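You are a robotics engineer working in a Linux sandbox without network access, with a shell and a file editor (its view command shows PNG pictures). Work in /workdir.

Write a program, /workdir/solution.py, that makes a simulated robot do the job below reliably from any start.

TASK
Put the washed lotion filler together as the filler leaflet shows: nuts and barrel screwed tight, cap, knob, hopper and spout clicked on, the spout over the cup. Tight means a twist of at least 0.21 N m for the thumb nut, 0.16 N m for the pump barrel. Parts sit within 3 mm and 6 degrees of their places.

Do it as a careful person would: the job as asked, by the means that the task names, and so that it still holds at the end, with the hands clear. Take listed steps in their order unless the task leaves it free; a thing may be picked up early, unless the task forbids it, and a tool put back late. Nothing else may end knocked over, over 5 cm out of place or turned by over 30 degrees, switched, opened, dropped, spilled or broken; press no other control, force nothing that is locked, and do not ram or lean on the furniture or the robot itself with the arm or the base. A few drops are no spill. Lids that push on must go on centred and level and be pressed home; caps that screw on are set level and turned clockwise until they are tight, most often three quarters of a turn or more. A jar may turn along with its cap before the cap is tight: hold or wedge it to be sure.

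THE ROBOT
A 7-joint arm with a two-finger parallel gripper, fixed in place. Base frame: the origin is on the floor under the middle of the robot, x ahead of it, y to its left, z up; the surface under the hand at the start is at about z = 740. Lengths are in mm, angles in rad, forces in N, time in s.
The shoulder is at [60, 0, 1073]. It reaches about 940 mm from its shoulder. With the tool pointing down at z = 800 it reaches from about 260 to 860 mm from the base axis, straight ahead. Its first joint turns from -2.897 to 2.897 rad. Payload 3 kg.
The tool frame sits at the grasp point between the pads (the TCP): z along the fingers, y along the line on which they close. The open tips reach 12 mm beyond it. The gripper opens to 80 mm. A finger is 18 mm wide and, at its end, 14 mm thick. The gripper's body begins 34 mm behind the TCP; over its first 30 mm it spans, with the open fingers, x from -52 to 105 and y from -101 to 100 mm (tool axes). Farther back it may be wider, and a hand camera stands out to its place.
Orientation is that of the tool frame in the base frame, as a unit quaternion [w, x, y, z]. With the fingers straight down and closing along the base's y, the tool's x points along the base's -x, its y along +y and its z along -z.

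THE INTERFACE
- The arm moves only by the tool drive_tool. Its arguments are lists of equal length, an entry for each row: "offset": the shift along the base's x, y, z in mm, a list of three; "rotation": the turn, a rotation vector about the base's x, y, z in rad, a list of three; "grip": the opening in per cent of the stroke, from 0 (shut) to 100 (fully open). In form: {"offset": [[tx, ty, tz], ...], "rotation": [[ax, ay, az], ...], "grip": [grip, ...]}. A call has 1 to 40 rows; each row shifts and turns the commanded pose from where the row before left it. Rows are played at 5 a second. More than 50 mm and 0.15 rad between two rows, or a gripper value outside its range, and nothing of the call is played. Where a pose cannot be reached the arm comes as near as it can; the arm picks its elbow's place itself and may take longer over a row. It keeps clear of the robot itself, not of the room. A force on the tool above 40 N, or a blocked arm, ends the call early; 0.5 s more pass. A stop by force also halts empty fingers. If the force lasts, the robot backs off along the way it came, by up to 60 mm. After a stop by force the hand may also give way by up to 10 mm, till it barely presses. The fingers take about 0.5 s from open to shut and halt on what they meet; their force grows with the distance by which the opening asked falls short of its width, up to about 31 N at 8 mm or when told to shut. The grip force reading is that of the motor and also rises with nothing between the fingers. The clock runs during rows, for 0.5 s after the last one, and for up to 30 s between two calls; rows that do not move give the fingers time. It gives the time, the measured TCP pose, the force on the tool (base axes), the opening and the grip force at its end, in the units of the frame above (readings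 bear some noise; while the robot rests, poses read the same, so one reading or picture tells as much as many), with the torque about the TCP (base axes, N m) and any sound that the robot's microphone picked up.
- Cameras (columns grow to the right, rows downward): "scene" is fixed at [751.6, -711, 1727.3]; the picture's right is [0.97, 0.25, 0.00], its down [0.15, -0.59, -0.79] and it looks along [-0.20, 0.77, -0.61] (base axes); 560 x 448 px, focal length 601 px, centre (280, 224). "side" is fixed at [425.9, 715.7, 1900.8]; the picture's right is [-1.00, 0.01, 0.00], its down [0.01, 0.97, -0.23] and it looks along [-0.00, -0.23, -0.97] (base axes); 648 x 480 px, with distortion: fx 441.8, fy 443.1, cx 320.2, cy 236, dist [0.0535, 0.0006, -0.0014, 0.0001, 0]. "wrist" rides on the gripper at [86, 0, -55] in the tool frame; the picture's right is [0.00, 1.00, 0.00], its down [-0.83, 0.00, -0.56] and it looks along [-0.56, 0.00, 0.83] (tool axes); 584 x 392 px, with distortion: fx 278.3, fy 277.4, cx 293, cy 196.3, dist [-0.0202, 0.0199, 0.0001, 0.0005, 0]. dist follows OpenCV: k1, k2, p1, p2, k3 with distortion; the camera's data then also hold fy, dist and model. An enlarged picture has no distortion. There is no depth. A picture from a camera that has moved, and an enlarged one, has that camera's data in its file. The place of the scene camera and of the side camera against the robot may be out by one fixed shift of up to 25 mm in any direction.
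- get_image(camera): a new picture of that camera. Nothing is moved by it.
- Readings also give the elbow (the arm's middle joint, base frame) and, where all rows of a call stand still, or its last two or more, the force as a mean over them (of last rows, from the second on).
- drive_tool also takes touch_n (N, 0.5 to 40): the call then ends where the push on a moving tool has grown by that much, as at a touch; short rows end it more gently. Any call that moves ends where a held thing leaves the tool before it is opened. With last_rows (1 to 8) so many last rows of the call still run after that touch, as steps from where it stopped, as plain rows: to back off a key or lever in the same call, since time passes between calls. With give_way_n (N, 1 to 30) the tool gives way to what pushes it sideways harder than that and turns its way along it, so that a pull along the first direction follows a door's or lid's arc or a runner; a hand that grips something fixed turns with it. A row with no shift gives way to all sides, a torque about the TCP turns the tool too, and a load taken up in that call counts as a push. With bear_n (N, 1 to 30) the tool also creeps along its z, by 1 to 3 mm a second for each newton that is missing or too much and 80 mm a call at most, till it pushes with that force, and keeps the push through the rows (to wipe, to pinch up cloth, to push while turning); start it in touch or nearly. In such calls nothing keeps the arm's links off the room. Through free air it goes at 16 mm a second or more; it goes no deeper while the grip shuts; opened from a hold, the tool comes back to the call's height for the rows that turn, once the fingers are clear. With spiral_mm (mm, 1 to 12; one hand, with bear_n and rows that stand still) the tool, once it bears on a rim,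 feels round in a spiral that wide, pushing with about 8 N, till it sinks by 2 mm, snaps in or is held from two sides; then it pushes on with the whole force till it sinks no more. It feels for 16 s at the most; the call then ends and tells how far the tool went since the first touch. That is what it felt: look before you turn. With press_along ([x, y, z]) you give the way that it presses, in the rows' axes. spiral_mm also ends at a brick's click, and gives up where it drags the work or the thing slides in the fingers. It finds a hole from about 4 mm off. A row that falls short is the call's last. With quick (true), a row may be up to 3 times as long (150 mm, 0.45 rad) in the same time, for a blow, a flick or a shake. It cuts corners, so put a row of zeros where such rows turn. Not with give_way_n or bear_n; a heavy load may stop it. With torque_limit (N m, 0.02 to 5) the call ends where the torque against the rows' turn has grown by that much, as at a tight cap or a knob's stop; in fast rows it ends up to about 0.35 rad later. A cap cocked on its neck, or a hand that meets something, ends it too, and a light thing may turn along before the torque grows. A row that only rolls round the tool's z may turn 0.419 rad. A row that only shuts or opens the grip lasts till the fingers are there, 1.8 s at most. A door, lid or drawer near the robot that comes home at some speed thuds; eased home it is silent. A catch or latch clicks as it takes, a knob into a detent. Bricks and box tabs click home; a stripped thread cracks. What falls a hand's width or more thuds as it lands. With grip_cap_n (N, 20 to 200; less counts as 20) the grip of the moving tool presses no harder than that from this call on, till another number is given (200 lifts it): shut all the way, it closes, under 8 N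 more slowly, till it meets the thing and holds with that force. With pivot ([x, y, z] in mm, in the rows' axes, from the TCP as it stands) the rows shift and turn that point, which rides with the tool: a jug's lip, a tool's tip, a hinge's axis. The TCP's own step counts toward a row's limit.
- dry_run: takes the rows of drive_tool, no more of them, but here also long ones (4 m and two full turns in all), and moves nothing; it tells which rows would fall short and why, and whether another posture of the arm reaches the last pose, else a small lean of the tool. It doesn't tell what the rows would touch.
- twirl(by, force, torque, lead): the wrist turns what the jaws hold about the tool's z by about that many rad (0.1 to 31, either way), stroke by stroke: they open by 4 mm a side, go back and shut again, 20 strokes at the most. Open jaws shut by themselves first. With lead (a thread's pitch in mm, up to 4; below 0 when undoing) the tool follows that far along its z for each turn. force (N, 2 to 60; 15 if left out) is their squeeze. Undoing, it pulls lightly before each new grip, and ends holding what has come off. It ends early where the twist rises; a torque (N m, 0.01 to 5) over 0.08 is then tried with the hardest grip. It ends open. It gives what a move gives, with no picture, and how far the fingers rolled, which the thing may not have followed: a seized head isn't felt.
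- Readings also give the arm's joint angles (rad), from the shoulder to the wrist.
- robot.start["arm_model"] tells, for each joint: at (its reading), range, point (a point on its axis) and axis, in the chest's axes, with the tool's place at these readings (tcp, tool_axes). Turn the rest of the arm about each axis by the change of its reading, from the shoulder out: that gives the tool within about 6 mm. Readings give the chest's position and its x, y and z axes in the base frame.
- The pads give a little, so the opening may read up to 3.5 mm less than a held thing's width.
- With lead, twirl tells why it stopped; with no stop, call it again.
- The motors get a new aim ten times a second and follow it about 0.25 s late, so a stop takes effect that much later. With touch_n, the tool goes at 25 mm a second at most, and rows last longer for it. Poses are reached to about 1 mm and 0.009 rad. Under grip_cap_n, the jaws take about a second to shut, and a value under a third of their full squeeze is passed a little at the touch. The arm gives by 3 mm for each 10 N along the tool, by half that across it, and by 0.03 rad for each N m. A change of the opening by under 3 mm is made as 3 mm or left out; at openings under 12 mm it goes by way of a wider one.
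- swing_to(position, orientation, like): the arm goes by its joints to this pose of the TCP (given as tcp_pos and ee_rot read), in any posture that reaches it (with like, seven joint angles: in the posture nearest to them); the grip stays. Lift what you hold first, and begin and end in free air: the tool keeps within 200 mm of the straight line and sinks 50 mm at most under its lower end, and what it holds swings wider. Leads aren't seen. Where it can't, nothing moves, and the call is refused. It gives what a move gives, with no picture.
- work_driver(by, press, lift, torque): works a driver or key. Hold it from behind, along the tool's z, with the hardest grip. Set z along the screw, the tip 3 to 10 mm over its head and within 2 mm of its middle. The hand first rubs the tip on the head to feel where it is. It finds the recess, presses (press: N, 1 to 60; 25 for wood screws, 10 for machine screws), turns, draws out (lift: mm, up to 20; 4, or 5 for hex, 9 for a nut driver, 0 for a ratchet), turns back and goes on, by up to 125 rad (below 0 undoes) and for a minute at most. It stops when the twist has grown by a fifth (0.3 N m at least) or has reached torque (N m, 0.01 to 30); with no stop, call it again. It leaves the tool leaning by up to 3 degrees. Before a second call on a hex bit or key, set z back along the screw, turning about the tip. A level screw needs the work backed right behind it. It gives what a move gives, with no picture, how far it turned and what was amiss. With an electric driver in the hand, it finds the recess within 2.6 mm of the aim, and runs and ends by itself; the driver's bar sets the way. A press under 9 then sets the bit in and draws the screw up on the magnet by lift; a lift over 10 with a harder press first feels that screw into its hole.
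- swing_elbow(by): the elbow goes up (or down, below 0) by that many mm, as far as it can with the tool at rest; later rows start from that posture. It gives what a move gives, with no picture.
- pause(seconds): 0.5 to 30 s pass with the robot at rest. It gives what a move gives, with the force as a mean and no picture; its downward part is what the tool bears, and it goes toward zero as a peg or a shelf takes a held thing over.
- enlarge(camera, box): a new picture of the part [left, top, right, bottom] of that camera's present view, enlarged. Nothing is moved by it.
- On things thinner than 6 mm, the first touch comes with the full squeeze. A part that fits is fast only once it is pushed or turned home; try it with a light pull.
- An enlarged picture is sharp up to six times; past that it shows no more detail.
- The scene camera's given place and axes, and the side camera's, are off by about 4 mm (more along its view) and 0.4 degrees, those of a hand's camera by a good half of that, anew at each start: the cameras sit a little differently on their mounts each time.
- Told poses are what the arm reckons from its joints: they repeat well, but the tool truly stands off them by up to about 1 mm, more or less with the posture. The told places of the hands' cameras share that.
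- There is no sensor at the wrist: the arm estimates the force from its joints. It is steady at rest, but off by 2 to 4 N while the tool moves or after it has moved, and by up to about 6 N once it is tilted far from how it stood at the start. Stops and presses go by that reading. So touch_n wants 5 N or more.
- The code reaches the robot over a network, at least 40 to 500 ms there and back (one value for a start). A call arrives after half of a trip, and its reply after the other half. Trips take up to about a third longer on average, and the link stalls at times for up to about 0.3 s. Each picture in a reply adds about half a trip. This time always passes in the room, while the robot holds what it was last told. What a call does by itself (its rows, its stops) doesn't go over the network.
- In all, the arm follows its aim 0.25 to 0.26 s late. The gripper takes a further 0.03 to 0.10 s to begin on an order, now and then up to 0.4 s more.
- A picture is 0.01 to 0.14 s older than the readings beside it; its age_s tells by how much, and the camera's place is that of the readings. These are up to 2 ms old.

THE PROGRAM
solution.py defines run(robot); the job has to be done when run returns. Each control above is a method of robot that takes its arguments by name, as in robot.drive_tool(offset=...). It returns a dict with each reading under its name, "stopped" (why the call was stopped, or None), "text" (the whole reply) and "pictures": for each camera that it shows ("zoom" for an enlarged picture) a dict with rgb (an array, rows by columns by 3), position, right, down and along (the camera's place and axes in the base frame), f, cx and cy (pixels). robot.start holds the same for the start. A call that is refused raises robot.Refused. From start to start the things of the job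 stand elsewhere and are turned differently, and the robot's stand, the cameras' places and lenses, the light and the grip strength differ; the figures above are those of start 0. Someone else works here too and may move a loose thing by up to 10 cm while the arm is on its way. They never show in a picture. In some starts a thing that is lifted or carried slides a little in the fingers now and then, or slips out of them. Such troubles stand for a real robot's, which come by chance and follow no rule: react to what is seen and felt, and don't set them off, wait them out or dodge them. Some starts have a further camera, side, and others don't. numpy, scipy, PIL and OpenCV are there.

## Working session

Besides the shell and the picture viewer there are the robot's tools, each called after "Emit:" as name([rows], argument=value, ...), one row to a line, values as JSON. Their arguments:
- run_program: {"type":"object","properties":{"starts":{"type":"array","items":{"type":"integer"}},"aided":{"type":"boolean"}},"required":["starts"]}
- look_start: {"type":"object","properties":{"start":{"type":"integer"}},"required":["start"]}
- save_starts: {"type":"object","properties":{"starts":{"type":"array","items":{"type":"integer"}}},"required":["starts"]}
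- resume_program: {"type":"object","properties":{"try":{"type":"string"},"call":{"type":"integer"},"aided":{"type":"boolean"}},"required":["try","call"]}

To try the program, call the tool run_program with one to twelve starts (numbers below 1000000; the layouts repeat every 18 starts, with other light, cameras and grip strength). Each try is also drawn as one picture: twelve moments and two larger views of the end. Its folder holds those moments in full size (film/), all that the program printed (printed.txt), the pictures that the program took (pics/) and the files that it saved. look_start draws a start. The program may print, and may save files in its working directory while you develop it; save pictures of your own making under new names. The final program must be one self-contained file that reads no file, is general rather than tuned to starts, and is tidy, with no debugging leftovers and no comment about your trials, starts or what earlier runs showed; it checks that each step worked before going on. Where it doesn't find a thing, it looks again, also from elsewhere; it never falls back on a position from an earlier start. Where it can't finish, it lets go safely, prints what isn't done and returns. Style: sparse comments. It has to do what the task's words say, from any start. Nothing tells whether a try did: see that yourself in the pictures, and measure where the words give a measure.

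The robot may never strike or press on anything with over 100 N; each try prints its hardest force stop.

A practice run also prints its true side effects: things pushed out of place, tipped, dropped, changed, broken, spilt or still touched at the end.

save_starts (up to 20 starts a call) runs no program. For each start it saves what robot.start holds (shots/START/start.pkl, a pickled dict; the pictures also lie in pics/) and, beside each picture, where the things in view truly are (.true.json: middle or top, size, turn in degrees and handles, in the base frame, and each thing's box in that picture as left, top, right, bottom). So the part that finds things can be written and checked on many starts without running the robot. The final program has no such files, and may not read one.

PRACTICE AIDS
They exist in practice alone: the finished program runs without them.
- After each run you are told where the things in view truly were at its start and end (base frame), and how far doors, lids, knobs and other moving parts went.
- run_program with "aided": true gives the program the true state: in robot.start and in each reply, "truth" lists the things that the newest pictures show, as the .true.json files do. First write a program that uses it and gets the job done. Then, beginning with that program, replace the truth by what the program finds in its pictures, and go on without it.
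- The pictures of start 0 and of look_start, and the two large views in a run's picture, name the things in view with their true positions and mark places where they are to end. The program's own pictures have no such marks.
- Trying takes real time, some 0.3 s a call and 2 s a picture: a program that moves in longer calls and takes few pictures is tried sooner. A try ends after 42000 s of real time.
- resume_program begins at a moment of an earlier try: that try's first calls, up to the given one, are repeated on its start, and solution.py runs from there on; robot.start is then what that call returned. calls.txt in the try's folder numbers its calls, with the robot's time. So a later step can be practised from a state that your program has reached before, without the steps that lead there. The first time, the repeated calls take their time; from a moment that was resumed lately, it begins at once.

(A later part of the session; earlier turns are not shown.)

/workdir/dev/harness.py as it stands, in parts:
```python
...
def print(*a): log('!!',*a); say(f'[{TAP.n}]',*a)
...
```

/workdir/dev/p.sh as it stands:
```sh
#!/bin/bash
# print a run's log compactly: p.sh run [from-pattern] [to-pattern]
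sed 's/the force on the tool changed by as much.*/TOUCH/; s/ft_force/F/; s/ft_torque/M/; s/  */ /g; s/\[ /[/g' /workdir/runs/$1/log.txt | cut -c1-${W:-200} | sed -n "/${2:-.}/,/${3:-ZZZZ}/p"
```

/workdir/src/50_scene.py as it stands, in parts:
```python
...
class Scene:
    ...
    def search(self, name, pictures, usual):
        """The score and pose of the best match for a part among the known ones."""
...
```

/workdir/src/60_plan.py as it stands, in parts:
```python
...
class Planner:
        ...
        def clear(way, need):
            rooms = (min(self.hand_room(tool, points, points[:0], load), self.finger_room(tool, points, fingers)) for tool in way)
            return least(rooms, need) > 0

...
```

```bash
cd /workdir && for d in runs/02[5-9]* runs/03*; do r=$(basename $d); echo "## $r"; W=210 dev/p.sh $r "mark cover" "mark nut 1" | grep -E "plan cover|gripped|sink|drive_tool|confirm|in hand" | head -12 | grep -v "^.*in hand.*ZZZ" | sed 's/the force on the tool passed its limit at/LIMIT/; s/(the readings.*//; s/score.*//' | awk '/in hand/{c++; if(c>1 && c<3) next} {print}' | cut -c1-150; done
```

```text
## 025_start0
[154 282s] plan cover merit 0.93 seat (array([0., 0., 13.]), 0.0, 12)
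[163 300s] gripped cover 50.0 31.4 off [-0.03 0.22 -0.21] [0.63 -0.36 1. ]
[165 302s] in hand cover [0.07 -0.03 0.05] [-0.07 -0.12 0.23] 
[175 318s] sink gap -1.09 off [0.31 0.26] [-0.7 -2. 2.7]
[179 324s] confirm cover [0.23 0.23 -1.45] [-0. -0.17 -0.03] 
## 026_start0
[151 250s] plan cover merit 0.93 seat (array([0., 0., 13.]), 0.0, 12)
[161 269s] gripped cover 50.0 30.9 off [0.14 -0.61 0.28] [0.19 -1.5 1.1 ]
[163 271s] in hand cover [0.04 -0.04 0.02] [-0.09 0.18 0.13] 
[175 290s] sink gap -0.26 off [0.02 0.47] [-0.9 -2. 4.2]
[179 295s] confirm cover [-0.34 0.38 -0.48] [-0.02 -0.15 0.14] 
## 027_start0
## 028_start0
## 029_start18
[194 330s] plan cover merit 0.93 seat (array([0., 0., 13.]), 0.0, 12)
[203 347s] gripped cover 49.9 34.3 off [-0.47 -0.33 -0.63] [0.69 0.42 -1.33]
[205 349s] in hand cover [0.13 -0.06 -0.17] [-0.17 -0.16 -0.09] 
[215 362s] sink gap 0.45 off [0.31 -0.6 ] [-0.3 -0.9 3.7]
[219 368s] confirm cover [0.74 -0.24 -0.46] [0.1 -0.14 -0.01] 
## 029_start19
[152 254s] plan cover merit 0.80 seat (array([0., 0., 13.]), 0.0, 12)
[162 273s] gripped cover 49.9 30.7 off [-0.17 0.37 -0.77] [0.28 -0.02 2.26]
[164 275s] in hand cover [-0.44 -0.03 -0.46] [-0.05 0.37 0.12] 
[178 296s] > drive_tool {'touch_n': 7} | F: [1.5, -1.9, -0.5] opening: 49.9 stopped in row 7: TOUCH
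[178 296s] sink gap 5.01 off [0.01 -0.13] [1.5 -1.9 -0.5]
[180 299s] sink gap 1.21 off [-0.1 -0.27] [-1.8 -4.6 7.7]
[184 304s] confirm cover [-0.12 0.2 -0.29] [0.06 0.12 -0.24] 
## 029_start20
[161 308s] plan cover merit 0.93 seat (array([0., 0., 13.]), 0.0, 12)
[172 330s] gripped cover 50.0 33.0 off [-0.53 -0.24 -1.77] [2.35 -0.63 1.23]
[174 332s] in hand cover [0.41 -0.07 -0.05] [-0.22 -0.23 0.05] 
[184 349s] > drive_tool {'touch_n': 7} | F: [0.3, -0.7, 0.0] opening: 50.0 stopped in row 3: TOUCH
[184 349s] sink gap 3.39 off [0.1 -0.01] [0.3 -0.7 0. ]
[185 351s] > drive_tool {'touch_n': 12} | F: [1.0, 0.2, -2.3] opening: 50.0 stopped in row 5: TOUCH
[185 351s] sink gap 3.29 off [0. -0.01] [1. 0.2 -2.3]
[186 358s] > drive_tool {'bear_n': 9, 'spiral_mm': 3} | F: [0.6, 0.4, -0.7] mean force: [1.3, -0.43, 5.29] opening: 50.0 the tool went since the first
[187 360s] sink gap -0.80 off [0.16 -0.66] [-0.4 -1.2 4.5]
[191 365s] confirm cover [0.28 -1.1 -1.76] [-0.04 0.03 -0.64] 
## 029_start21
[166 302s] plan cover merit 0.92 seat (array([0., 0., 13.]), 0.0, 12)
[176 321s] gripped cover 49.9 26.9 off [-0.11 -0.52 0.68] [0.35 -0.08 1.62]
[178 323s] in hand cover [-0.27 -0.08 -0.45] [-0.23 0.35 -0.02] 
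[191 345s] sink gap -0.24 off [-0.31 0.44] [-2.2 0.2 4.2]
[195 351s] confirm cover [-0.47 -0.72 -0.47] [0.12 0.24 -0.49] 
## 030_start20
## 031_start37
[150 252s] plan cover merit 0.75 seat (array([0. , 0. , 14.55]), 0.2, [12.0, 12.0], [0.75])
[160 271s] gripped cover 49.8 29.1 off [-0.22 0.39 -0.17] [-0.07 0.32 1.23]
[162 273s] in hand cover [0.11 -0.02 0.12] [-0.11 -0.02 0.11] 
[171 286s] > drive_tool {'touch_n': 7} | F: [-3.4, -0.2, -1.6] opening: 49.8 stopped in row 5: TOUCH
[171 286s] sink gap -0.67 off [0.37 0.13] [-3.4 -0.2 -1.6]
[172 287s] > drive_tool {} | F: [-3.3, 7.3, -0.6] opening: 49.8 stopped in row 2: LIMIT 524 N 
[175 292s] confirm cover [-0.34 -3.66 -0.54] [0.22 -0.05 0.15] 
[204 340s] plan cover merit 0.68 seat (array([0., 0., 13.]), 0.0, [12.0, 12.0], [0.68])
[214 361s] gripped cover 49.8 29.2 off [-0.13 0.07 -1.3 ] [-2.47 0.4 1.54]
[216 363s] in hand cover [0.19 -0.01 -0.01] [0.15 0.23 -0.1 ] 
[229 380s] > drive_tool {'touch_n': 7} | F: [-2.4, -1.3, -0.1] opening: 49.8 stopped in row 6: TOUCH
## 031_start39
[184 351s] plan cover merit 0.92 seat (array([0., 0., 13.]), 0.0, [12.0, 12.0], [0.92])
[193 369s] gripped cover 49.9 27.7 off [0.27 0.13 -0.53] [-0.58 -3.61 0.84]
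[195 372s] in hand cover [0.04 -0.06 0.26] [-0.05 0.56 -0.15] 
[206 392s] > drive_tool {'touch_n': 7} | F: [0.1, -2.2, -2.9] opening: 49.9 stopped in row 7: TOUCH
[206 392s] sink gap 9.09 off [-0.03 0.74] [0.1 -2.2 -2.9]
[208 394s] sink gap -0.41 off [-0.25 0.25] [-0.2 -2.8 3.4]
[212 400s] confirm cover [-0.84 -0.03 -1.26] [0.01 0.25 -0.03] 
## 031_start40
[146 294s] plan cover merit 0.94 seat (array([0., 0., 13.]), 0.0, [12.0, 12.0], [0.94])
[155 314s] gripped cover 50.0 34.7 off [0.19 0.48 -0.4 ] [2.97 -0.99 -0.44]
[157 316s] in hand cover [0.07 -0.04 -0.55] [0.04 1.13 -0.19] 
[170 341s] > drive_tool {'touch_n': 7} | F: [0.6, -0.7, -3.2] opening: 50.0 stopped in row 5: TOUCH
[170 341s] sink gap 0.31 off [-0.38 0.39] [0.6 -0.7 -3.2]
[174 348s] confirm cover [0.16 1.6 -0.96] [-0.1 -0.24 -0.17] 
## 031_start43
[151 269s] plan cover merit 0.94 seat (array([0., 0., 13.]), 0.0, [12.0, 12.0], [0.94])
[161 288s] gripped cover 50.0 29.5 off [-0.43 0.06 -0.53] [0.95 0.51 1.28]
[163 290s] in hand cover [0.22 -0.04 0.1 ] [0.05 0.45 -0.13] 
[174 308s] > drive_tool {'touch_n': 7} | F: [0.6, 0.5, -1.9] opening: 50.0 stopped in row 4: TOUCH
[174 308s] sink gap 4.02 off [0.32 -0.27] [0.6 0.5 -1.9]
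[176 310s] sink gap -0.88 off [0.35 -0.4 ] [1. -0.4 3. ]
[180 316s] confirm cover [0.55 0.33 -0.58] [0.08 0.04 0.04] 
## 031_start44
[146 294s] plan cover merit 0.90 seat (array([0., 0., 13.]), 0.0, [12.0, 12.0], [0.9])
[155 314s] gripped cover 49.8 31.2 off [-0.07 -0.26 -1.15] [-0.13 -1.03 0.29]
[157 316s] in hand cover [-0.07 -0.06 0.14] [-0.19 -0.2 0.15] 
[167 335s] > drive_tool {'touch_n': 7} | F: [0.5, 0.3, -4.3] opening: 49.8 stopped in row 5: LIMIT 392 N 
[167 335s] sink gap 3.41 off [1.98 0.75] [0.5 0.3 -4.3]
[168 337s] > drive_tool {'touch_n': 12} | F: [0.8, 0.7, -1.3] opening: 50.1 stopped in row 5: LIMIT 45 N 
[168 337s] sink gap 0.81 off [2.48 0.85] [0.8 0.7 -1.3]
[172 344s] confirm cover [1.25 -2.14 -0.85] [0.1 0.13 -0.38] 
## 031_start45
[180 335s] plan cover merit 0.65 seat (array([0. , 0. , 14.55]), 0.2, [12.0, 12.0], [0.65])
[190 354s] gripped cover 50.0 26.1 off [-0.36 0.31 -1.7 ] [-0.18 0.59 -0.16]
[192 356s] in hand cover [-0.23 -0.01 0.07] [-0.02 -0.26 0.1 ] 
[201 370s] > drive_tool {'touch_n': 7} | F: [0.0, 0.3, -0.8] opening: 50.0 stopped in row 6: TOUCH
[201 370s] sink gap 0.66 off [0.38 -0.25] [0. 0.3 -0.8]
[205 375s] confirm cover [-0.19 0.56 -0.52] [0.05 -0.13 0.07] 
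## 031_start46
[140 230s] plan cover merit 0.94 seat (array([0., 0., 13.]), 0.0, [12.0, 12.0], [0.94])
[149 246s] gripped cover 49.9 35.3 off [0.13 -0.12 0.1 ] [-0.43 -0.99 1.01]
[151 248s] in hand cover [-0.05 -0.08 -0.31] [-0.22 0.49 -0.36] 
[163 264s] sink gap -0.37 off [-0.12 0.5 ] [0.5 -1.7 3.1]
[167 269s] confirm cover [-0.23 -0.23 -0.61] [0.02 -0.22 -0.14] 
## 031_start47
[153 280s] plan cover merit 0.93 seat (array([0., 0., 13.]), 0.0, [12.0, 12.0], [0.93])
[162 297s] gripped cover 50.0 37.7 off [-0.47 -0.14 0.03] [-0.07 -0.48 0.22]
[164 299s] in hand cover [0.06 -0.06 -0.22] [-0.09 -0.08 -0.19] 
[175 316s] sink gap -0.06 off [0.32 -1.15] [-0.3 -0.5 1.3]
[179 321s] confirm cover [0.77 -0.19 -0.49] [0.1 -0.03 -0.06] 
## 031_start48
[150 244s] plan cover merit 0.94 seat (array([0., 0., 13.]), 0.0, [12.0, 12.0], [0.94])
[159 261s] gripped cover 49.9 43.9 off [-0.06 -0.13 -0.88] [-0.04 -0.24 2.05]
[161 263s] in hand cover [0.38 -0.04 -0.18] [-0.12 0.07 -0.15] 
[171 276s] > drive_tool {'touch_n': 7} | F: [0.3, -0.2, -1.3] opening: 49.9 stopped in row 3: TOUCH
[171 276s] sink gap 4.67 off [-0.46 0.18] [0.3 -0.2 -1.3]
[173 279s] sink gap 0.67 off [-0.13 0.11] [-1.3 -1.7 8.3]
[177 284s] confirm cover [-0.35 0.16 -0.76] [0. -0.16 -0.48] 
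## 031_start49
[146 253s] plan cover merit 0.53 seat (array([0. , 0. , 15.75]), 0.46, [12.0, 12.0], [0.53])
[154 269s] gripped cover 49.9 30.2 off [0.45 0.22 0.54] [0.27 -2.79 -0.66]
[156 271s] in hand cover [-0.47 0. 0.02] [0.1 -0.79 -0.04] 
[165 288s] > drive_tool {'touch_n': 7} | F: [-0.3, -2.0, -3.6] opening: 49.9 stopped in row 5: TOUCH
[165 288s] sink gap -0.31 off [0.44 -0.16] [-0.3 -2. -3.6]
[169 294s] confirm cover [-0.6 -0.38 -0.61] [0.01 -0.05 -0.22] 
## 031_start50
[146 253s] plan cover merit 0.94 seat (array([0., 0., 13.]), 0.0, [12.0, 12.0], [0.94])
[156 272s] gripped cover 49.8 41.1 off [0.36 0.04 0.26] [-2.4 1.14 0.47]
[158 274s] in hand cover [0.06 -0.07 0.2 ] [-0.22 0.37 0.33] 
[171 294s] > drive_tool {'touch_n': 7} | F: [-0.3, 0.6, -1.3] opening: 49.8 stopped in row 3: TOUCH
[171 294s] sink gap 4.35 off [-0.51 -0.02] [-0.3 0.6 -1.3]
[173 296s] > drive_tool {'touch_n': 12} | F: [0.7, 1.1, -3.4] opening: 49.8 stopped in row 6: TOUCH
[173 296s] sink gap 4.35 off [-0.27 -0.01] [0.7 1.1 -3.4]
[174 300s] > drive_tool {'bear_n': 9, 'spiral_mm': 3} | F: [-0.4, 1.4, -1.3] mean force: [-1.28, -1.26, 3.48] opening: 49.8 the tool went since the fi
[175 301s] sink gap -1.03 off [1.11 0.95] [-1.5 -0.2 3.6]
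[179 307s] confirm cover [1.24 1.19 -0.96] [-0.07 0.03 -0.73] 
## 031_start52
[214 369s] plan cover merit 0.94 seat (array([0., 0., 13.]), 0.0, [12.0, 12.0], [0.94])
[224 388s] gripped cover 49.9 44.4 off [0.11 -0.06 -0.69] [0.85 0.85 0.26]
[226 390s] in hand cover [0.05 -0.02 -0.08] [0.04 -0.28 0.11] 
[238 409s] > drive_tool {'touch_n': 7} | F: [-0.4, 1.1, -1.7] opening: 49.9 stopped in row 5: TOUCH
[238 409s] sink gap 0.08 off [0.07 0.37] [-0.4 1.1 -1.7]
[242 414s] confirm cover [-0.31 0.34 -0.59] [0.09 -0.19 0.05] 
```

```bash
cd /workdir && sed -n 160,175p runs/031_start44/calls.txt | cut -c1-260; ls start0/pics pics | head -30; cat dev/x5.py | head -40
```

```text
160 323.6 s enlarge
161 326.1 s drive_tool
162 326.5 s enlarge
163 328.8 s drive_tool
164 329.2 s enlarge
165 331.1 s drive_tool
166 333.4 s drive_tool
167 335.2 s drive_tool
168 337.2 s drive_tool
169 338.9 s drive_tool
170 340.8 s drive_tool
171 343.5 s drive_tool
172 343.9 s enlarge
173 350.5 s drive_tool
174 352.4 s swing_to
175 356.4 s drive_tool
pics:

start0/pics:
000_scene.json
000_scene.png
000_side.json
000_side.png
000_wrist.json
000_wrist.png
def _spout(self,step):
    arm,scene,pl=self.arm,self.scene,self.planner; name='spout'; seat=step.seat
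    m,move=pl.next_move(name,seat)
    while move[1] is not seat:
        if self.carry(name,*move): self.let_go()
        self.stand_clear(); m,move=pl.next_move(name,seat)
    ALL=list(holds('spout'))
    for along in (50,32,20):
        holds('spout')[:]=[h for h in ALL if h.width==9 and abs(-h.T[1,3]-along)<4 and h.T[2,2]<-0.5]
        m,move=pl.next_move(name,seat)
        if not move or move[1] is not seat: log('no direct',along); continue
        if not self.carry(name,*move): self.carry(name,*pl.next_move(name,seat)[1])
        self.press(30); self.weigh_up(); tell('spout'); self.let_go(); self.sits(step); log('ALONG',along,repr(arm.heard))
        if 'snap' in arm.heard: break
    holds('spout')[:]=ALL
    if 'snap' not in arm.heard: self.push_home(name,seat,*step.click); self.sits(step)
    for turn in (0.1,-0.1):
        m,move=pl.next_move(name,seat)
        self.take(name,move[0]); log('heard',arm.heard,arm.force)
        self.move([turned(arm.aim,EZ*turn,seat.at(scene)[:3,3])],10.0); log('turned',arm.heard,arm.force,arm.miss(arm.aim))
        self.let_go(); self.sight(name,[self.picture(scene.cloud([name]))]); tell('spout')
    raise Failed('dev stop')
Job.install=_spout
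_init,_ready,_carry=Job.__init__,Job.get_ready,Job.carry_out
def ready(self):
    if STATE: restore(self,TAP.r)
    else: _ready(self)
def carry(self,step):
    names=[s.name for s in STEPS]
    if STATE and names.index(step.name)<names.index(STATE['step']): return
    mark(self,step.name)
    if step.name==STOP: raise Failed('dev stop')
    _carry(self,step)
Job.get_ready,Job.carry_out=ready,carry
_run=run
def run(robot):
    global TAP
    TAP=Tap(robot)
    try: _run(TAP)
    except Exception: log(traceback.format_exc()); raise
```

```bash
cd /workdir && cat > solution.py <<'EOF'
import numpy as np
np.set_printoptions(precision=2,suppress=True,linewidth=200)
def run(robot):
    r=robot.start; p0=np.array(r['tcp_pos']); print(p0, r['ee_rot'])
    def go(d,n=1,rest=3,tag=''):
        rows=[list(map(float,np.array(d)/n))]*n+[[0,0,0]]*rest
        r=robot.drive_tool(offset=rows,rotation=[[0,0,0]]*len(rows),grip=[0]*len(rows))
        print(tag,np.array(r['tcp_pos'])-p0,np.array(r.get('mean force',r['ft_force'])),np.array(r['ft_torque']),r['opening'],(r['stopped'] or '')[:60])
        return r
    go([0,0,0])
    for k in range(12):
        r=go([0,0,-0.7],tag=k)
        if r['stopped']: break
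    for box in ([150,100,450,300],):
        robot.enlarge(camera='wrist',box=box)
EOF
```

```text
(no output)
```

Emit:
resume_program(try="031_start44", call=166)

```text
start 44: the program ran to its end; ended at 356 s after 14 calls; force stops 0; side effects: fill gasket is still touched; fill cover is still touched; picture: runs/032_start44/film.png
truly, at the start (base frame, mm): filler base middle [325.0, 470.0, 777.0], turned 65.0 degrees; valve block middle [237.0, 801.0, 759.0], turned -49.0 degrees; check valve middle [-2.0, 725.0, 759.0], turned -49.0 degrees; check valve middle [17.0, 667.0, 759.0], turned 25.0 degrees; gasket middle [120.0, 699.0, 755.0], turned -49.0 degrees; port cover middle [179.0, 750.0, 766.0], turned -49.0 degrees; piston middle [573.0, 293.0, 812.0], turned -45.0 degrees; dose collar middle [601.0, 158.0, 753.0], turned 119.0 degrees; drip cup middle [440.0, 262.0, 756.0], turned 45.0 degrees; hopper lid middle [518.0, 371.0, 760.0], turned 42.0 degrees; thumb nut middle [70.0, 640.0, 753.0], turned 107.0 degrees; thumb nut middle [255.0, 609.0, 751.0], turned -172.0 degrees; pump barrel middle [626.0, 351.0, 764.0], turned 86.0 degrees; barrel cap middle [496.0, 216.0, 754.0], turned -45.0 degrees; plunger knob middle [539.0, 174.0, 758.0], turned 45.0 degrees; spout middle [653.0, 265.0, 754.0], turned 27.0 degrees
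truly, at the end (base frame, mm): filler base middle [325.0, 470.0, 777.0], turned 65.0 degrees; valve block middle [289.0, 487.0, 765.0], turned 65.0 degrees; check valve middle [266.0, 438.0, 777.0], turned -72.0 degrees; check valve middle [312.0, 538.0, 777.0], turned -7.0 degrees; gasket middle [289.0, 486.0, 781.0], turned -115.0 degrees; port cover middle [289.0, 487.0, 797.0], turned 65.0 degrees; piston middle [573.0, 293.0, 812.0], turned -45.0 degrees; dose collar middle [601.0, 158.0, 753.0], turned 119.0 degrees; drip cup middle [440.0, 262.0, 756.0], turned 45.0 degrees; hopper lid middle [518.0, 371.0, 760.0], turned 42.0 degrees; thumb nut middle [70.0, 640.0, 753.0], turned 107.0 degrees; thumb nut middle [255.0, 609.0, 751.0], turned -172.0 degrees; pump barrel middle [626.0, 351.0, 764.0], turned 86.0 degrees; barrel cap middle [496.0, 216.0, 754.0], turned -45.0 degrees; plunger knob middle [539.0, 174.0, 758.0], turned 45.0 degrees; spout middle [653.0, 265.0, 754.0], turned 27.0 degrees
[289.  487.  798.9] [-0.002, 0.844, 0.537, 0.0]
 [ 0.  -0.1  0.1] [-0.49 -0.24 -1.92] [ 0.   -0.04  0.16] 49.8 
0 [ 0.  -0.1 -0.8] [-0.08  0.35 -2.64] [-0.05  0.01  0.12] 49.8 
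1 [ 0.  -0.1 -0.8] [-0.09  0.33 -2.67] [-0.08  0.01  0.12] 49.8 
2 [-0.1 -0.3 -1.9] [-0.67  0.14 -1.83] [-0.03 -0.07  0.14] 49.8 
3 [-0.1  0.1 -3.1] [-0.99  0.88 -2.11] [-0.07 -0.08  0.16] 49.8 
4 [-0.1  0.1 -3.1] [-1.02  0.93 -2.13] [-0.07 -0.07  0.17] 49.8 
5 [-0.1  0.1 -3.4] [-1.07  0.59 -0.1 ] [-0.07 -0.16  0.16] 49.8 
6 [-0.1  0.1 -3.5] [-1.2   0.72  1.01] [-0.09 -0.16  0.17] 49.8 
7 [-0.1  0.1 -3.6] [-1.59  0.38  3.69] [-0.12 -0.21  0.16] 49.8 
8 [-0.1  0.1 -3.6] [-2.02 -0.3   6.19] [-0.16 -0.28  0.11] 49.8 
9 [-0.1  0.1 -3.6] [-2.02 -0.29  6.19] [-0.15 -0.26  0.12] 49.8 
10 [-0.3  0.1 -3.6] [-2.5  -1.09  8.55] [-0.2  -0.31  0.1 ] 49.8 
11 [-0.3  0.2 -3.7] [-2.91 -1.9  10.96] [-0.23 -0.36  0.09] 49.8
```

```bash
cd /workdir && for d in runs/02[5-9]* runs/031*; do r=$(basename $d); echo -n "$r: "; awk '/== mark/{s=$5 $6} /sink gap/{ g=$5+0; if (g>1.2 || g<-1.6) printf "%s %.1f; ", s, g }' $d/log.txt | sed 's/cpu//g'; echo; done; ls start0 shots | head -30
```

```text
025_start0: block 40.6; block 40.6; block 5.0; block 34.6; block 33.9; 
026_start0: knob -1.9; cup 1.8; cup 1.2; 
027_start0: 
028_start0: 
029_start18: gasket 6.8; gasket 6.8; gasket -2.3; 
029_start19: cover 5.0; cover 1.2; 
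029_start20: cover 3.4; cover 3.3; knob -1.9; spout 10.3; 
029_start21: block 43.0; block 41.5; gasket 1.5; piston 1.2; knob 9.4; knob -1.7; 
031_start37: 
031_start39: cover 9.1; piston 1.3; knob -1.6; cup 1.4; 
031_start40: 
031_start43: cover 4.0; 
031_start44: cover 3.4; 
031_start45: knob -1.8; 
031_start46: 
031_start47: nut2 13.5; 
031_start48: gasket 2.4; cover 4.7; cup 1.2; 
031_start49: 
031_start50: gasket 6.6; cover 4.3; cover 4.3; nut1 13.0; nut1 12.6; nut1 11.6; nut1 11.5; nut1 11.5; nut1 5.6; nut1 11.8; nut1 11.8; nut1 6.0; nut1 11.8; nut1 11.8; nut1 11.5; nut1 12.9; nut1 12.9; nut1 12.7; nut1 12.4; nut1 12.4; nut1 11.8; nut1 11.2; nut1 11.1; nut1 11.1; nut1 11.0; nut1 11.0; nut1 10.9; nut1 8.7; nut1 8.7; nut1 3.4; nut1 8.6; nut1 8.5; nut1 8.4; nut1 9.1; nut1 9.1; nut1 3.5; nut1 9.5; nut1 9.4; nut1 -5.0; nut1 8.1; nut1 8.0; nut1 -6.3; 
031_start52: gasket 1.8; barrel -2.0; 
shots:
0
1
10
11
12
13
14
15
16
17
2
3
4
5
6
7
8
9

start0:
pics
```

```bash
cd /workdir && cat > solution.py <<'EOF'
import numpy as np,re
np.set_printoptions(precision=2,suppress=True,linewidth=200)
def run(robot):
    r=robot.start; p0=np.array(r['tcp_pos']); rng=np.random.default_rng(0)
    S={'g':0,'aim':p0.copy(),'r':r}; ev=[]
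    def go(d,n=1,rest=0,turn=0,tag='',**k):
        rows=[list(map(float,np.array(d)/n))]*n+[[0,0,0]]*rest
        r=robot.drive_tool(offset=rows,rotation=[[0,0,turn/n]]*n+[[0,0,0]]*rest,grip=[S['g']]*len(rows),**k); S['r']=r
        st=r['stopped'] or ''
        if 'measured one' in st: S['aim']=np.array(r['tcp_pos'])
        elif st: S['aim']=np.r_[S['aim'][:2],r['tcp_pos'][2]]
        else: S['aim']=S['aim']+d
        m=re.search(r'limit at (\d+)',st)
        if m: ev.append(f'{tag}{m[1]}N')
        return r
    z=lambda:S['r']['tcp_pos'][2]
    go([0,0,-6],4,touch_n=7)
    seat=z(); print('seat',seat)
    for up in (3.0,0.0,1.5):
        S['g']=80; go([0,0,0],1,3); go([0,0,seat+up+4-S['aim'][2]],2); go([0,0,-4],2,1); S['g']=0; go([0,0,0],1,4)
        h=z(); ev.clear(); ends=[]
        for k in range(30):
            go([0,0,14],3,tag='u')
            d=np.r_[rng.normal(0,.35,2),0]; t=rng.normal(0,.003)
            go(d,1,1,turn=t)
            go([0,0,h+4-S['aim'][2]],3,touch_n=7,tag='a'); go([0,0,-7],5,touch_n=7,tag='b'); e=z()-h
            if e>1.5: go([0,0,-e-4],5,touch_n=14,tag='c')
            ends.append(f'{e:.1f}'+(f'>{z()-h:.1f}' if e>1.5 else ''))
            go(np.array(S['r']['tcp_pos'])-S['aim'],2,2,turn=-t,tag='d')
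        print('up',up,'z',round(h-seat,1),ev,' '.join(ends),np.array(S['r']['tcp_pos'])-p0,S['r']['opening'])
        go([0,0,-6],4,touch_n=7)
EOF
```

```text
(no output)
```

Emit:
resume_program(try="031_start44", call=166)

```text
start 44: the program ran to its end; ended at 1194 s after 533 calls; force stops 0; side effects: fill cover is still touched; picture: runs/033_start44/film.png
truly, at the start (base frame, mm): filler base middle [325.0, 470.0, 777.0], turned 65.0 degrees; valve block middle [237.0, 801.0, 759.0], turned -49.0 degrees; check valve middle [-2.0, 725.0, 759.0], turned -49.0 degrees; check valve middle [17.0, 667.0, 759.0], turned 25.0 degrees; gasket middle [120.0, 699.0, 755.0], turned -49.0 degrees; port cover middle [179.0, 750.0, 766.0], turned -49.0 degrees; piston middle [573.0, 293.0, 812.0], turned -45.0 degrees; dose collar middle [601.0, 158.0, 753.0], turned 119.0 degrees; drip cup middle [440.0, 262.0, 756.0], turned 45.0 degrees; hopper lid middle [518.0, 371.0, 760.0], turned 42.0 degrees; thumb nut middle [70.0, 640.0, 753.0], turned 107.0 degrees; thumb nut middle [255.0, 609.0, 751.0], turned -172.0 degrees; pump barrel middle [626.0, 351.0, 764.0], turned 86.0 degrees; barrel cap middle [496.0, 216.0, 754.0], turned -45.0 degrees; plunger knob middle [539.0, 174.0, 758.0], turned 45.0 degrees; spout middle [653.0, 265.0, 754.0], turned 27.0 degrees
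truly, at the end (base frame, mm): filler base middle [323.0, 474.0, 777.0], turned 64.0 degrees; valve block middle [286.0, 491.0, 765.0], turned 64.0 degrees; gasket middle [287.0, 490.0, 781.0], turned -116.0 degrees; port cover middle [288.0, 492.0, 806.0], turned 64.0 degrees; piston middle [573.0, 293.0, 812.0], turned -45.0 degrees; dose collar middle [601.0, 158.0, 753.0], turned 119.0 degrees; drip cup middle [440.0, 262.0, 756.0], turned 45.0 degrees; hopper lid middle [518.0, 371.0, 760.0], turned 42.0 degrees; thumb nut middle [70.0, 640.0, 753.0], turned 107.0 degrees; thumb nut middle [255.0, 609.0, 751.0], turned -172.0 degrees; pump barrel middle [626.0, 351.0, 764.0], turned 86.0 degrees; barrel cap middle [496.0, 216.0, 754.0], turned -45.0 degrees; plunger knob middle [539.0, 174.0, 758.0], turned 45.0 degrees; spout middle [653.0, 265.0, 754.0], turned 27.0 degrees; hopper middle [579.0, 429.0, 800.0], turned -45.0 degrees; filler plate tray middle [148.0, 724.0, 746.0], turned -49.0 degrees
seat 795.8
up 3.0 z 2.8 [] 0.0 9.7>9.5 -0.1 0.0 -0.1 2.7>-0.4 4.6>-0.5 -0.5 -0.5 -0.4 9.3>9.2 9.0>8.4 8.7>8.5 8.5>8.4 -1.6 -1.6 -1.6 3.7>3.7 8.2>8.2 7.8>7.5 7.6>7.5 7.4>-2.6 -2.6 7.4>7.3 7.2>7.1 7.0>6.9 6.7>6.6 6.6>6.5 6.5>6.5 -0.8 [-1.5  0.1 -1.2] 49.8
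up 0.0 z -0.5 [] -0.3 0.3 7.1>0.7 4.0>3.9 12.6>3.7 10.2>3.7 7.9>3.7 3.9>3.8 3.9>4.0 3.7>3.7 4.3>3.6 3.6>3.8 5.3>3.5 3.6>3.5 3.5>3.3 3.4>3.3 3.3>3.2 3.2>3.2 3.3>3.4 3.3>3.2 3.2>3.2 3.2>3.1 3.2>3.1 3.1>3.0 3.1>3.0 2.9>2.8 3.0>2.9 2.9>2.8 2.9>2.8 2.9>2.9 [ 0.6  8.4 -0.8] 49.8
up 1.5 z 0.5 [] 1.4 1.4 1.3 1.7>1.6 1.5 1.6>1.6 1.6>1.6 1.5 1.6>1.6 1.5 5.6>1.4 1.3 1.6>1.6 1.7>1.6 1.7>1.6 1.7>1.7 1.7>1.6 1.5 1.6>1.6 1.6>1.6 1.9>1.6 1.7>1.7 1.7>1.6 1.7>1.7 1.6>1.6 1.4 3.3>1.6 1.6>1.6 1.6>1.6 1.6>1.6 [ 1.9  9.8 -1. ] 49.8
```

```bash
cd /workdir && cat > solution.py <<'EOF'
import numpy as np,re
np.set_printoptions(precision=2,suppress=True,linewidth=200)
def run(robot):
    r=robot.start; p0=np.array(r['tcp_pos']); rng=np.random.default_rng(0)
    S={'g':0,'aim':p0.copy(),'r':r}; ev=[]
    def go(d,n=1,rest=0,turn=0,tag='',**k):
        rows=[list(map(float,np.array(d)/n))]*n+[[0,0,0]]*rest
        r=robot.drive_tool(offset=rows,rotation=[[0,0,turn/n]]*n+[[0,0,0]]*rest,grip=[S['g']]*len(rows),**k); S['r']=r
        st=r['stopped'] or ''
        if 'measured one' in st: S['aim']=np.array(r['tcp_pos'])
        else: S['aim']=S['aim']+d
        m=re.search(r'limit at (\d+)',st)
        if m: ev.append(f'{tag}{m[1]}N')
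        return r
    z=lambda:S['r']['tcp_pos'][2]
    go([0,0,-4],4,2)
    seat=795.4; print('seat',z())
    for up in (3.0,0.0,-0.7,0.7):
        go([0,0,z()-S['aim'][2]],2,2)
        S['g']=80; go([0,0,0],1,3); go([0,0,seat+up+4-S['aim'][2]],2); go([0,0,-4],2,1); S['g']=0; go([0,0,0],1,4)
        h=z(); ev.clear(); ends=[]
        for k in range(40):
            d=np.r_[rng.normal(0,.4,2),0]
            go(np.r_[p0[:2],h+3]+d-S['aim'],2,tag='u')
            go([0,0,-6.5],4,2,tag='b'); ends.append(f'{z()-h:.1f}')
        print('up',up,'z',round(h-seat,1),ev,' '.join(ends),np.array(S['r']['tcp_pos'])-p0,S['r']['opening'])
EOF
```

```text
(no output)
```

Emit:
resume_program(try="031_start44", call=166)

```text
start 44: the program ran to its end; ended at 915 s after 341 calls; force stops 1, the hardest at 55 N; side effects: fill cover is still touched; picture: runs/034_start44/film.png
truly, at the start (base frame, mm): filler base middle [325.0, 470.0, 777.0], turned 65.0 degrees; valve block middle [237.0, 801.0, 759.0], turned -49.0 degrees; check valve middle [-2.0, 725.0, 759.0], turned -49.0 degrees; check valve middle [17.0, 667.0, 759.0], turned 25.0 degrees; gasket middle [120.0, 699.0, 755.0], turned -49.0 degrees; port cover middle [179.0, 750.0, 766.0], turned -49.0 degrees; piston middle [573.0, 293.0, 812.0], turned -45.0 degrees; dose collar middle [601.0, 158.0, 753.0], turned 119.0 degrees; drip cup middle [440.0, 262.0, 756.0], turned 45.0 degrees; hopper lid middle [518.0, 371.0, 760.0], turned 42.0 degrees; thumb nut middle [70.0, 640.0, 753.0], turned 107.0 degrees; thumb nut middle [255.0, 609.0, 751.0], turned -172.0 degrees; pump barrel middle [626.0, 351.0, 764.0], turned 86.0 degrees; barrel cap middle [496.0, 216.0, 754.0], turned -45.0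 degrees; plunger knob middle [539.0, 174.0, 758.0], turned 45.0 degrees; spout middle [653.0, 265.0, 754.0], turned 27.0 degrees
truly, at the end (base frame, mm): filler base middle [327.0, 470.0, 777.0], turned 63.0 degrees; valve block middle [292.0, 488.0, 765.0], turned 63.0 degrees; gasket middle [291.0, 489.0, 781.0], turned -117.0 degrees; port cover middle [291.0, 488.0, 801.0], turned 63.0 degrees; piston middle [573.0, 293.0, 812.0], turned -45.0 degrees; dose collar middle [601.0, 158.0, 753.0], turned 119.0 degrees; drip cup middle [440.0, 262.0, 756.0], turned 45.0 degrees; hopper lid middle [518.0, 371.0, 760.0], turned 42.0 degrees; thumb nut middle [70.0, 640.0, 753.0], turned 107.0 degrees; thumb nut middle [255.0, 609.0, 751.0], turned -172.0 degrees; pump barrel middle [626.0, 351.0, 764.0], turned 86.0 degrees; barrel cap middle [496.0, 216.0, 754.0], turned -45.0 degrees; plunger knob middle [539.0, 174.0, 758.0], turned 45.0 degrees; spout middle [653.0, 265.0, 754.0], turned 27.0 degrees; hopper middle [579.0, 429.0, 800.0], turned -45.0 degrees; filler plate tray middle [148.0, 724.0, 746.0], turned -49.0 degrees
seat 795.8
up 3.0 z 2.9 ['b55N'] 0.1 0.1 -0.1 -0.2 -0.1 -0.2 -0.1 -0.3 -0.3 -0.5 -0.4 -0.3 -0.5 -0.5 -0.6 -0.7 -2.0 -2.4 -2.2 -1.3 0.8 0.7 -2.7 0.7 -2.9 -2.7 0.6 0.6 0.4 0.6 -2.9 -2.7 -2.6 -2.1 -1.6 -2.2 -1.8 -1.8 -1.6 -2.3 [-0.3  2.2 -2.9] 28.6
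up 0.0 z 1.4 [] -1.0 0.5 0.4 0.3 0.3 0.3 0.4 0.3 0.5 0.5 0.2 0.3 0.4 0.5 0.3 0.2 0.2 0.1 0.0 0.4 0.4 0.2 0.3 0.2 0.0 0.2 0.2 -0.1 -1.1 -1.1 -1.3 -1.1 -1.2 -1.1 0.2 0.2 0.2 0.2 0.0 -0.1 [-0.9  1.7 -2.2] 49.8
up -0.7 z 0.3 [] 0.1 -0.1 0.0 -0.2 0.1 0.1 -0.1 0.0 -0.1 0.3 0.5 1.0 0.8 0.2 0.5 0.9 0.0 0.4 0.2 0.3 0.0 0.4 0.2 0.6 0.1 0.3 0.0 0.1 0.0 0.5 0.4 0.1 -0.1 0.1 0.2 1.4 0.2 1.0 0.2 0.4 [ 2.2  1.4 -2.8] 49.8
up 0.7 z 5.3 [] -0.2 -0.2 0.0 0.7 -0.1 0.0 -0.1 0.2 0.0 0.8 -0.3 -0.2 0.1 -0.1 -0.1 0.4 0.3 0.0 -0.1 0.4 0.2 -0.2 0.6 -0.1 -0.5 0.2 -0.4 -0.1 0.1 3.5 3.4 3.6 3.5 3.4 3.5 3.5 3.6 3.6 3.5 3.3 [1.8 0.9 5.1] 49.8
```

```bash
cd /workdir && ls runs/034_start44 runs/034_start44/film && head -3 runs/034_start44/calls.txt && wc -l runs/034_start44/calls.txt
```

```text
runs/034_start44:
calls.txt
film
film.png
printed.txt
solution.py

runs/034_start44/film:
00_331s.png
01_368s.png
02_409s.png
03_431s.png
04_480s.png
05_533s.png
06_593s.png
07_658s.png
08_731s.png
09_770s.png
10_854s.png
11_915s.png
1 4.4 s drive_tool
2 6.1 s drive_tool
3 6.5 s enlarge
507 runs/034_start44/calls.txt
```

View /workdir/runs/034_start44/film.png

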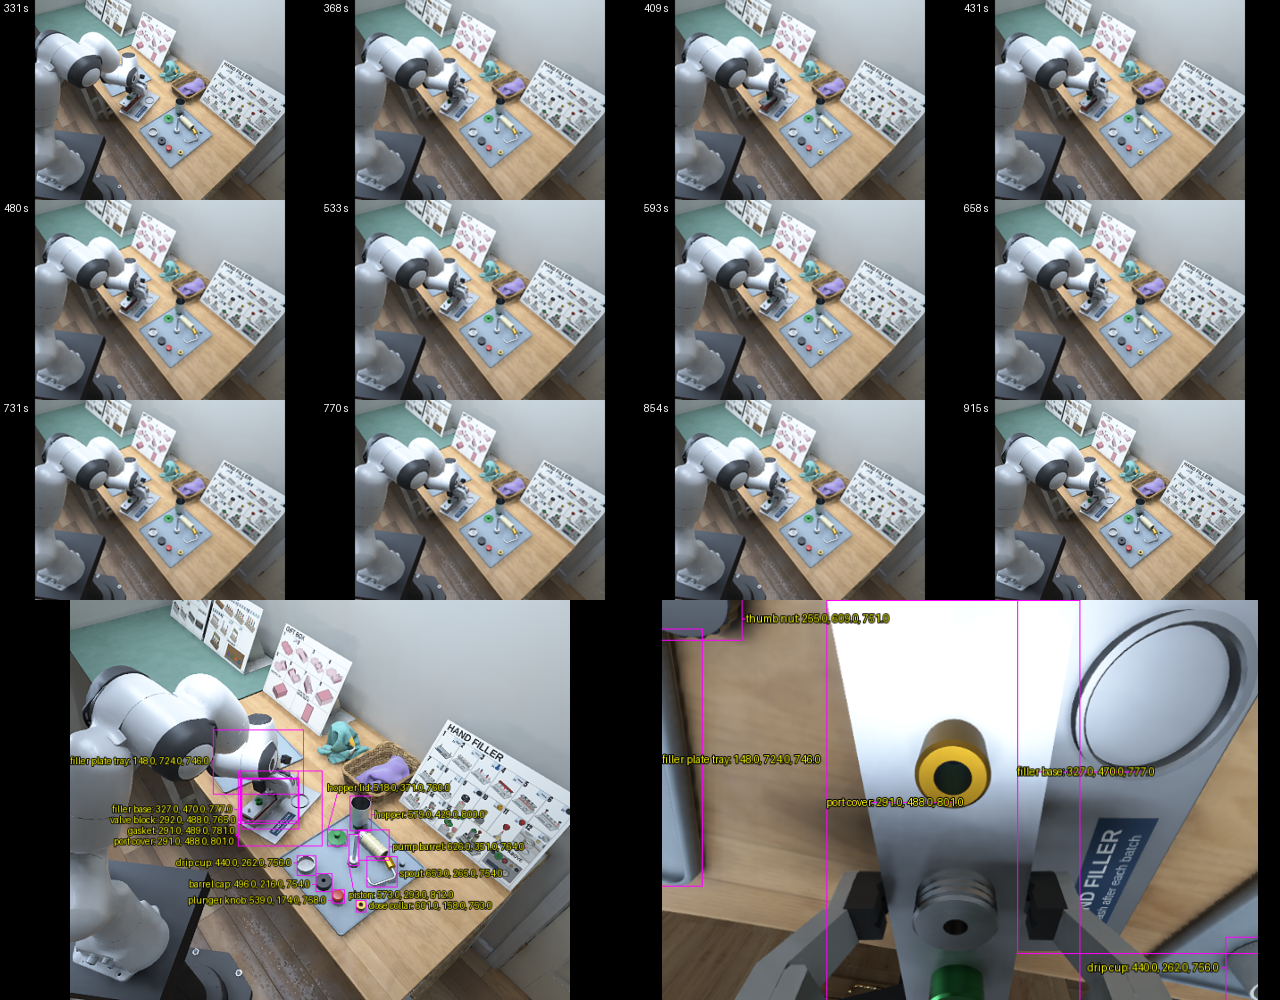

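```bash
cd /workdir && cat > solution.py <<'EOF'
import numpy as np,re
np.set_printoptions(precision=2,suppress=True,linewidth=200)
def run(robot):
    r=robot.start; p0=np.array(r['tcp_pos']); rng=np.random.default_rng(0)
    S={'g':0,'aim':p0.copy(),'r':r}; ev=[]; print(p0)
    def go(d,n=1,rest=0,turn=0,tag='',**k):
        rows=[list(map(float,np.array(d)/n))]*n+[[0,0,0]]*rest
        r=robot.drive_tool(offset=rows,rotation=[[0,0,turn/n]]*n+[[0,0,0]]*rest,grip=[S['g']]*len(rows),**k); S['r']=r
        st=r['stopped'] or ''
        if 'measured one' in st: S['aim']=np.array(r['tcp_pos'])
        else: S['aim']=S['aim']+d
        m=re.search(r'limit at (\d+)',st)
        if m or abs(r['opening']-49.8)>0.6: ev.append(f'{tag}:{m[1] if m else ""}N op{r["opening"]:.0f}')
        return r
    z=lambda:S['r']['tcp_pos'][2]
    for k in range(3):
        r=go([0,0,0],1,3,tag='rest'); print(np.array(r['tcp_pos'])-p0,r['mean force'],r['opening'],ev)
    ends=[]
    for k in range(40):
        d=np.r_[rng.normal(0,.3,2),0]
        go(np.r_[p0[:2],p0[2]+3]+d-S['aim'],2,tag=f'u{k}')
        go([0,0,-5.5],4,0,tag=f'b{k}'); ends.append(f'{z()-p0[2]:.1f}')
        go([0,0,2.5],2,2,tag=f'c{k}')
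        if len(ev)>6: break
    print(ev,' '.join(ends),np.array(S['r']['tcp_pos'])-p0,S['r']['opening'])
    robot.enlarge(camera='wrist',box=[150,150,450,390])
EOF
```

```text
(no output)
```

Emit:
resume_program(try="031_start37", call=171)

```text
start 37: the program ran to its end; ended at 440 s after 124 calls; force stops 1, the hardest at 524 N; side effects: fill cover is still touched; picture: runs/035_start37/film.png
truly, at the start (base frame, mm): filler base middle [340.0, 535.0, 777.0], turned -162.0 degrees; valve block middle [198.0, 810.0, 759.0], turned -54.0 degrees; check valve middle [-16.0, 746.0, 759.0], turned -96.0 degrees; check valve middle [-8.0, 701.0, 759.0], turned -54.0 degrees; gasket middle [72.0, 718.0, 755.0], turned -54.0 degrees; port cover middle [111.0, 787.0, 766.0], turned 117.0 degrees; piston middle [538.0, 329.0, 812.0], turned -45.0 degrees; dose collar middle [537.0, 243.0, 753.0], turned -168.0 degrees; drip cup middle [401.0, 303.0, 756.0], turned 139.0 degrees; hopper lid middle [448.0, 375.0, 760.0], turned 155.0 degrees; thumb nut middle [32.0, 646.0, 753.0], turned -54.0 degrees; thumb nut middle [87.0, 573.0, 753.0], turned -107.0 degrees; pump barrel middle [571.0, 379.0, 764.0], turned 53.0 degrees; barrel cap middle [460.0, 251.0, 754.0], turned -45.0 degrees; plunger knob middle [603.0, 325.0, 758.0], turned 132.0 degrees; spout middle [643.0, 288.0, 754.0], turned -145.0 degrees
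truly, at the end (base frame, mm): filler base middle [347.0, 538.0, 777.0], turned -162.0 degrees; valve block middle [359.0, 500.0, 765.0], turned -161.0 degrees; check valve middle [410.0, 517.0, 777.0], turned -173.0 degrees; check valve middle [307.0, 483.0, 777.0], turned -84.0 degrees; gasket middle [359.0, 500.0, 781.0], turned -161.0 degrees; port cover middle [358.0, 499.0, 801.0], turned -162.0 degrees; piston middle [538.0, 329.0, 812.0], turned -45.0 degrees; dose collar middle [537.0, 243.0, 753.0], turned -168.0 degrees; drip cup middle [401.0, 303.0, 756.0], turned 139.0 degrees; hopper lid middle [448.0, 375.0, 760.0], turned 155.0 degrees; thumb nut middle [32.0, 647.0, 753.0], turned -54.0 degrees; thumb nut middle [87.0, 573.0, 753.0], turned -107.0 degrees; pump barrel middle [571.0, 379.0, 764.0], turned 53.0 degrees; barrel cap middle [460.0, 251.0, 754.0], turned -45.0 degrees; plunger knob middle [603.0, 325.0, 758.0], turned 132.0 degrees; spout middle [643.0, 288.0, 754.0], turned -145.0 degrees
[352.  497.5 796.9]
[-2.4  2.9  1.9] [-5.37, -0.72, -0.04] 49.8 ['rest:524N op50']
[-2.4  2.9  1.9] [-3.01, 7.87, -1.16] 49.8 ['rest:524N op50']
[-2.4  2.9  1.9] [-3.01, 7.85, -1.15] 49.8 ['rest:524N op50']
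['rest:524N op50'] 0.4 -0.2 -0.3 -0.1 -0.4 -0.3 -0.4 -0.3 -0.6 -0.6 -0.7 -0.5 -0.5 -0.5 -0.5 -0.5 -0.6 -0.7 -0.7 -0.7 -0.7 -0.7 -1.1 -1.1 -1.1 -1.1 -1.1 -1.1 -1.2 0.1 0.1 0.1 0.1 0.1 0.1 0.1 0.1 0.1 0.0 0.0 [2.1 0.8 0. ] 49.8
```

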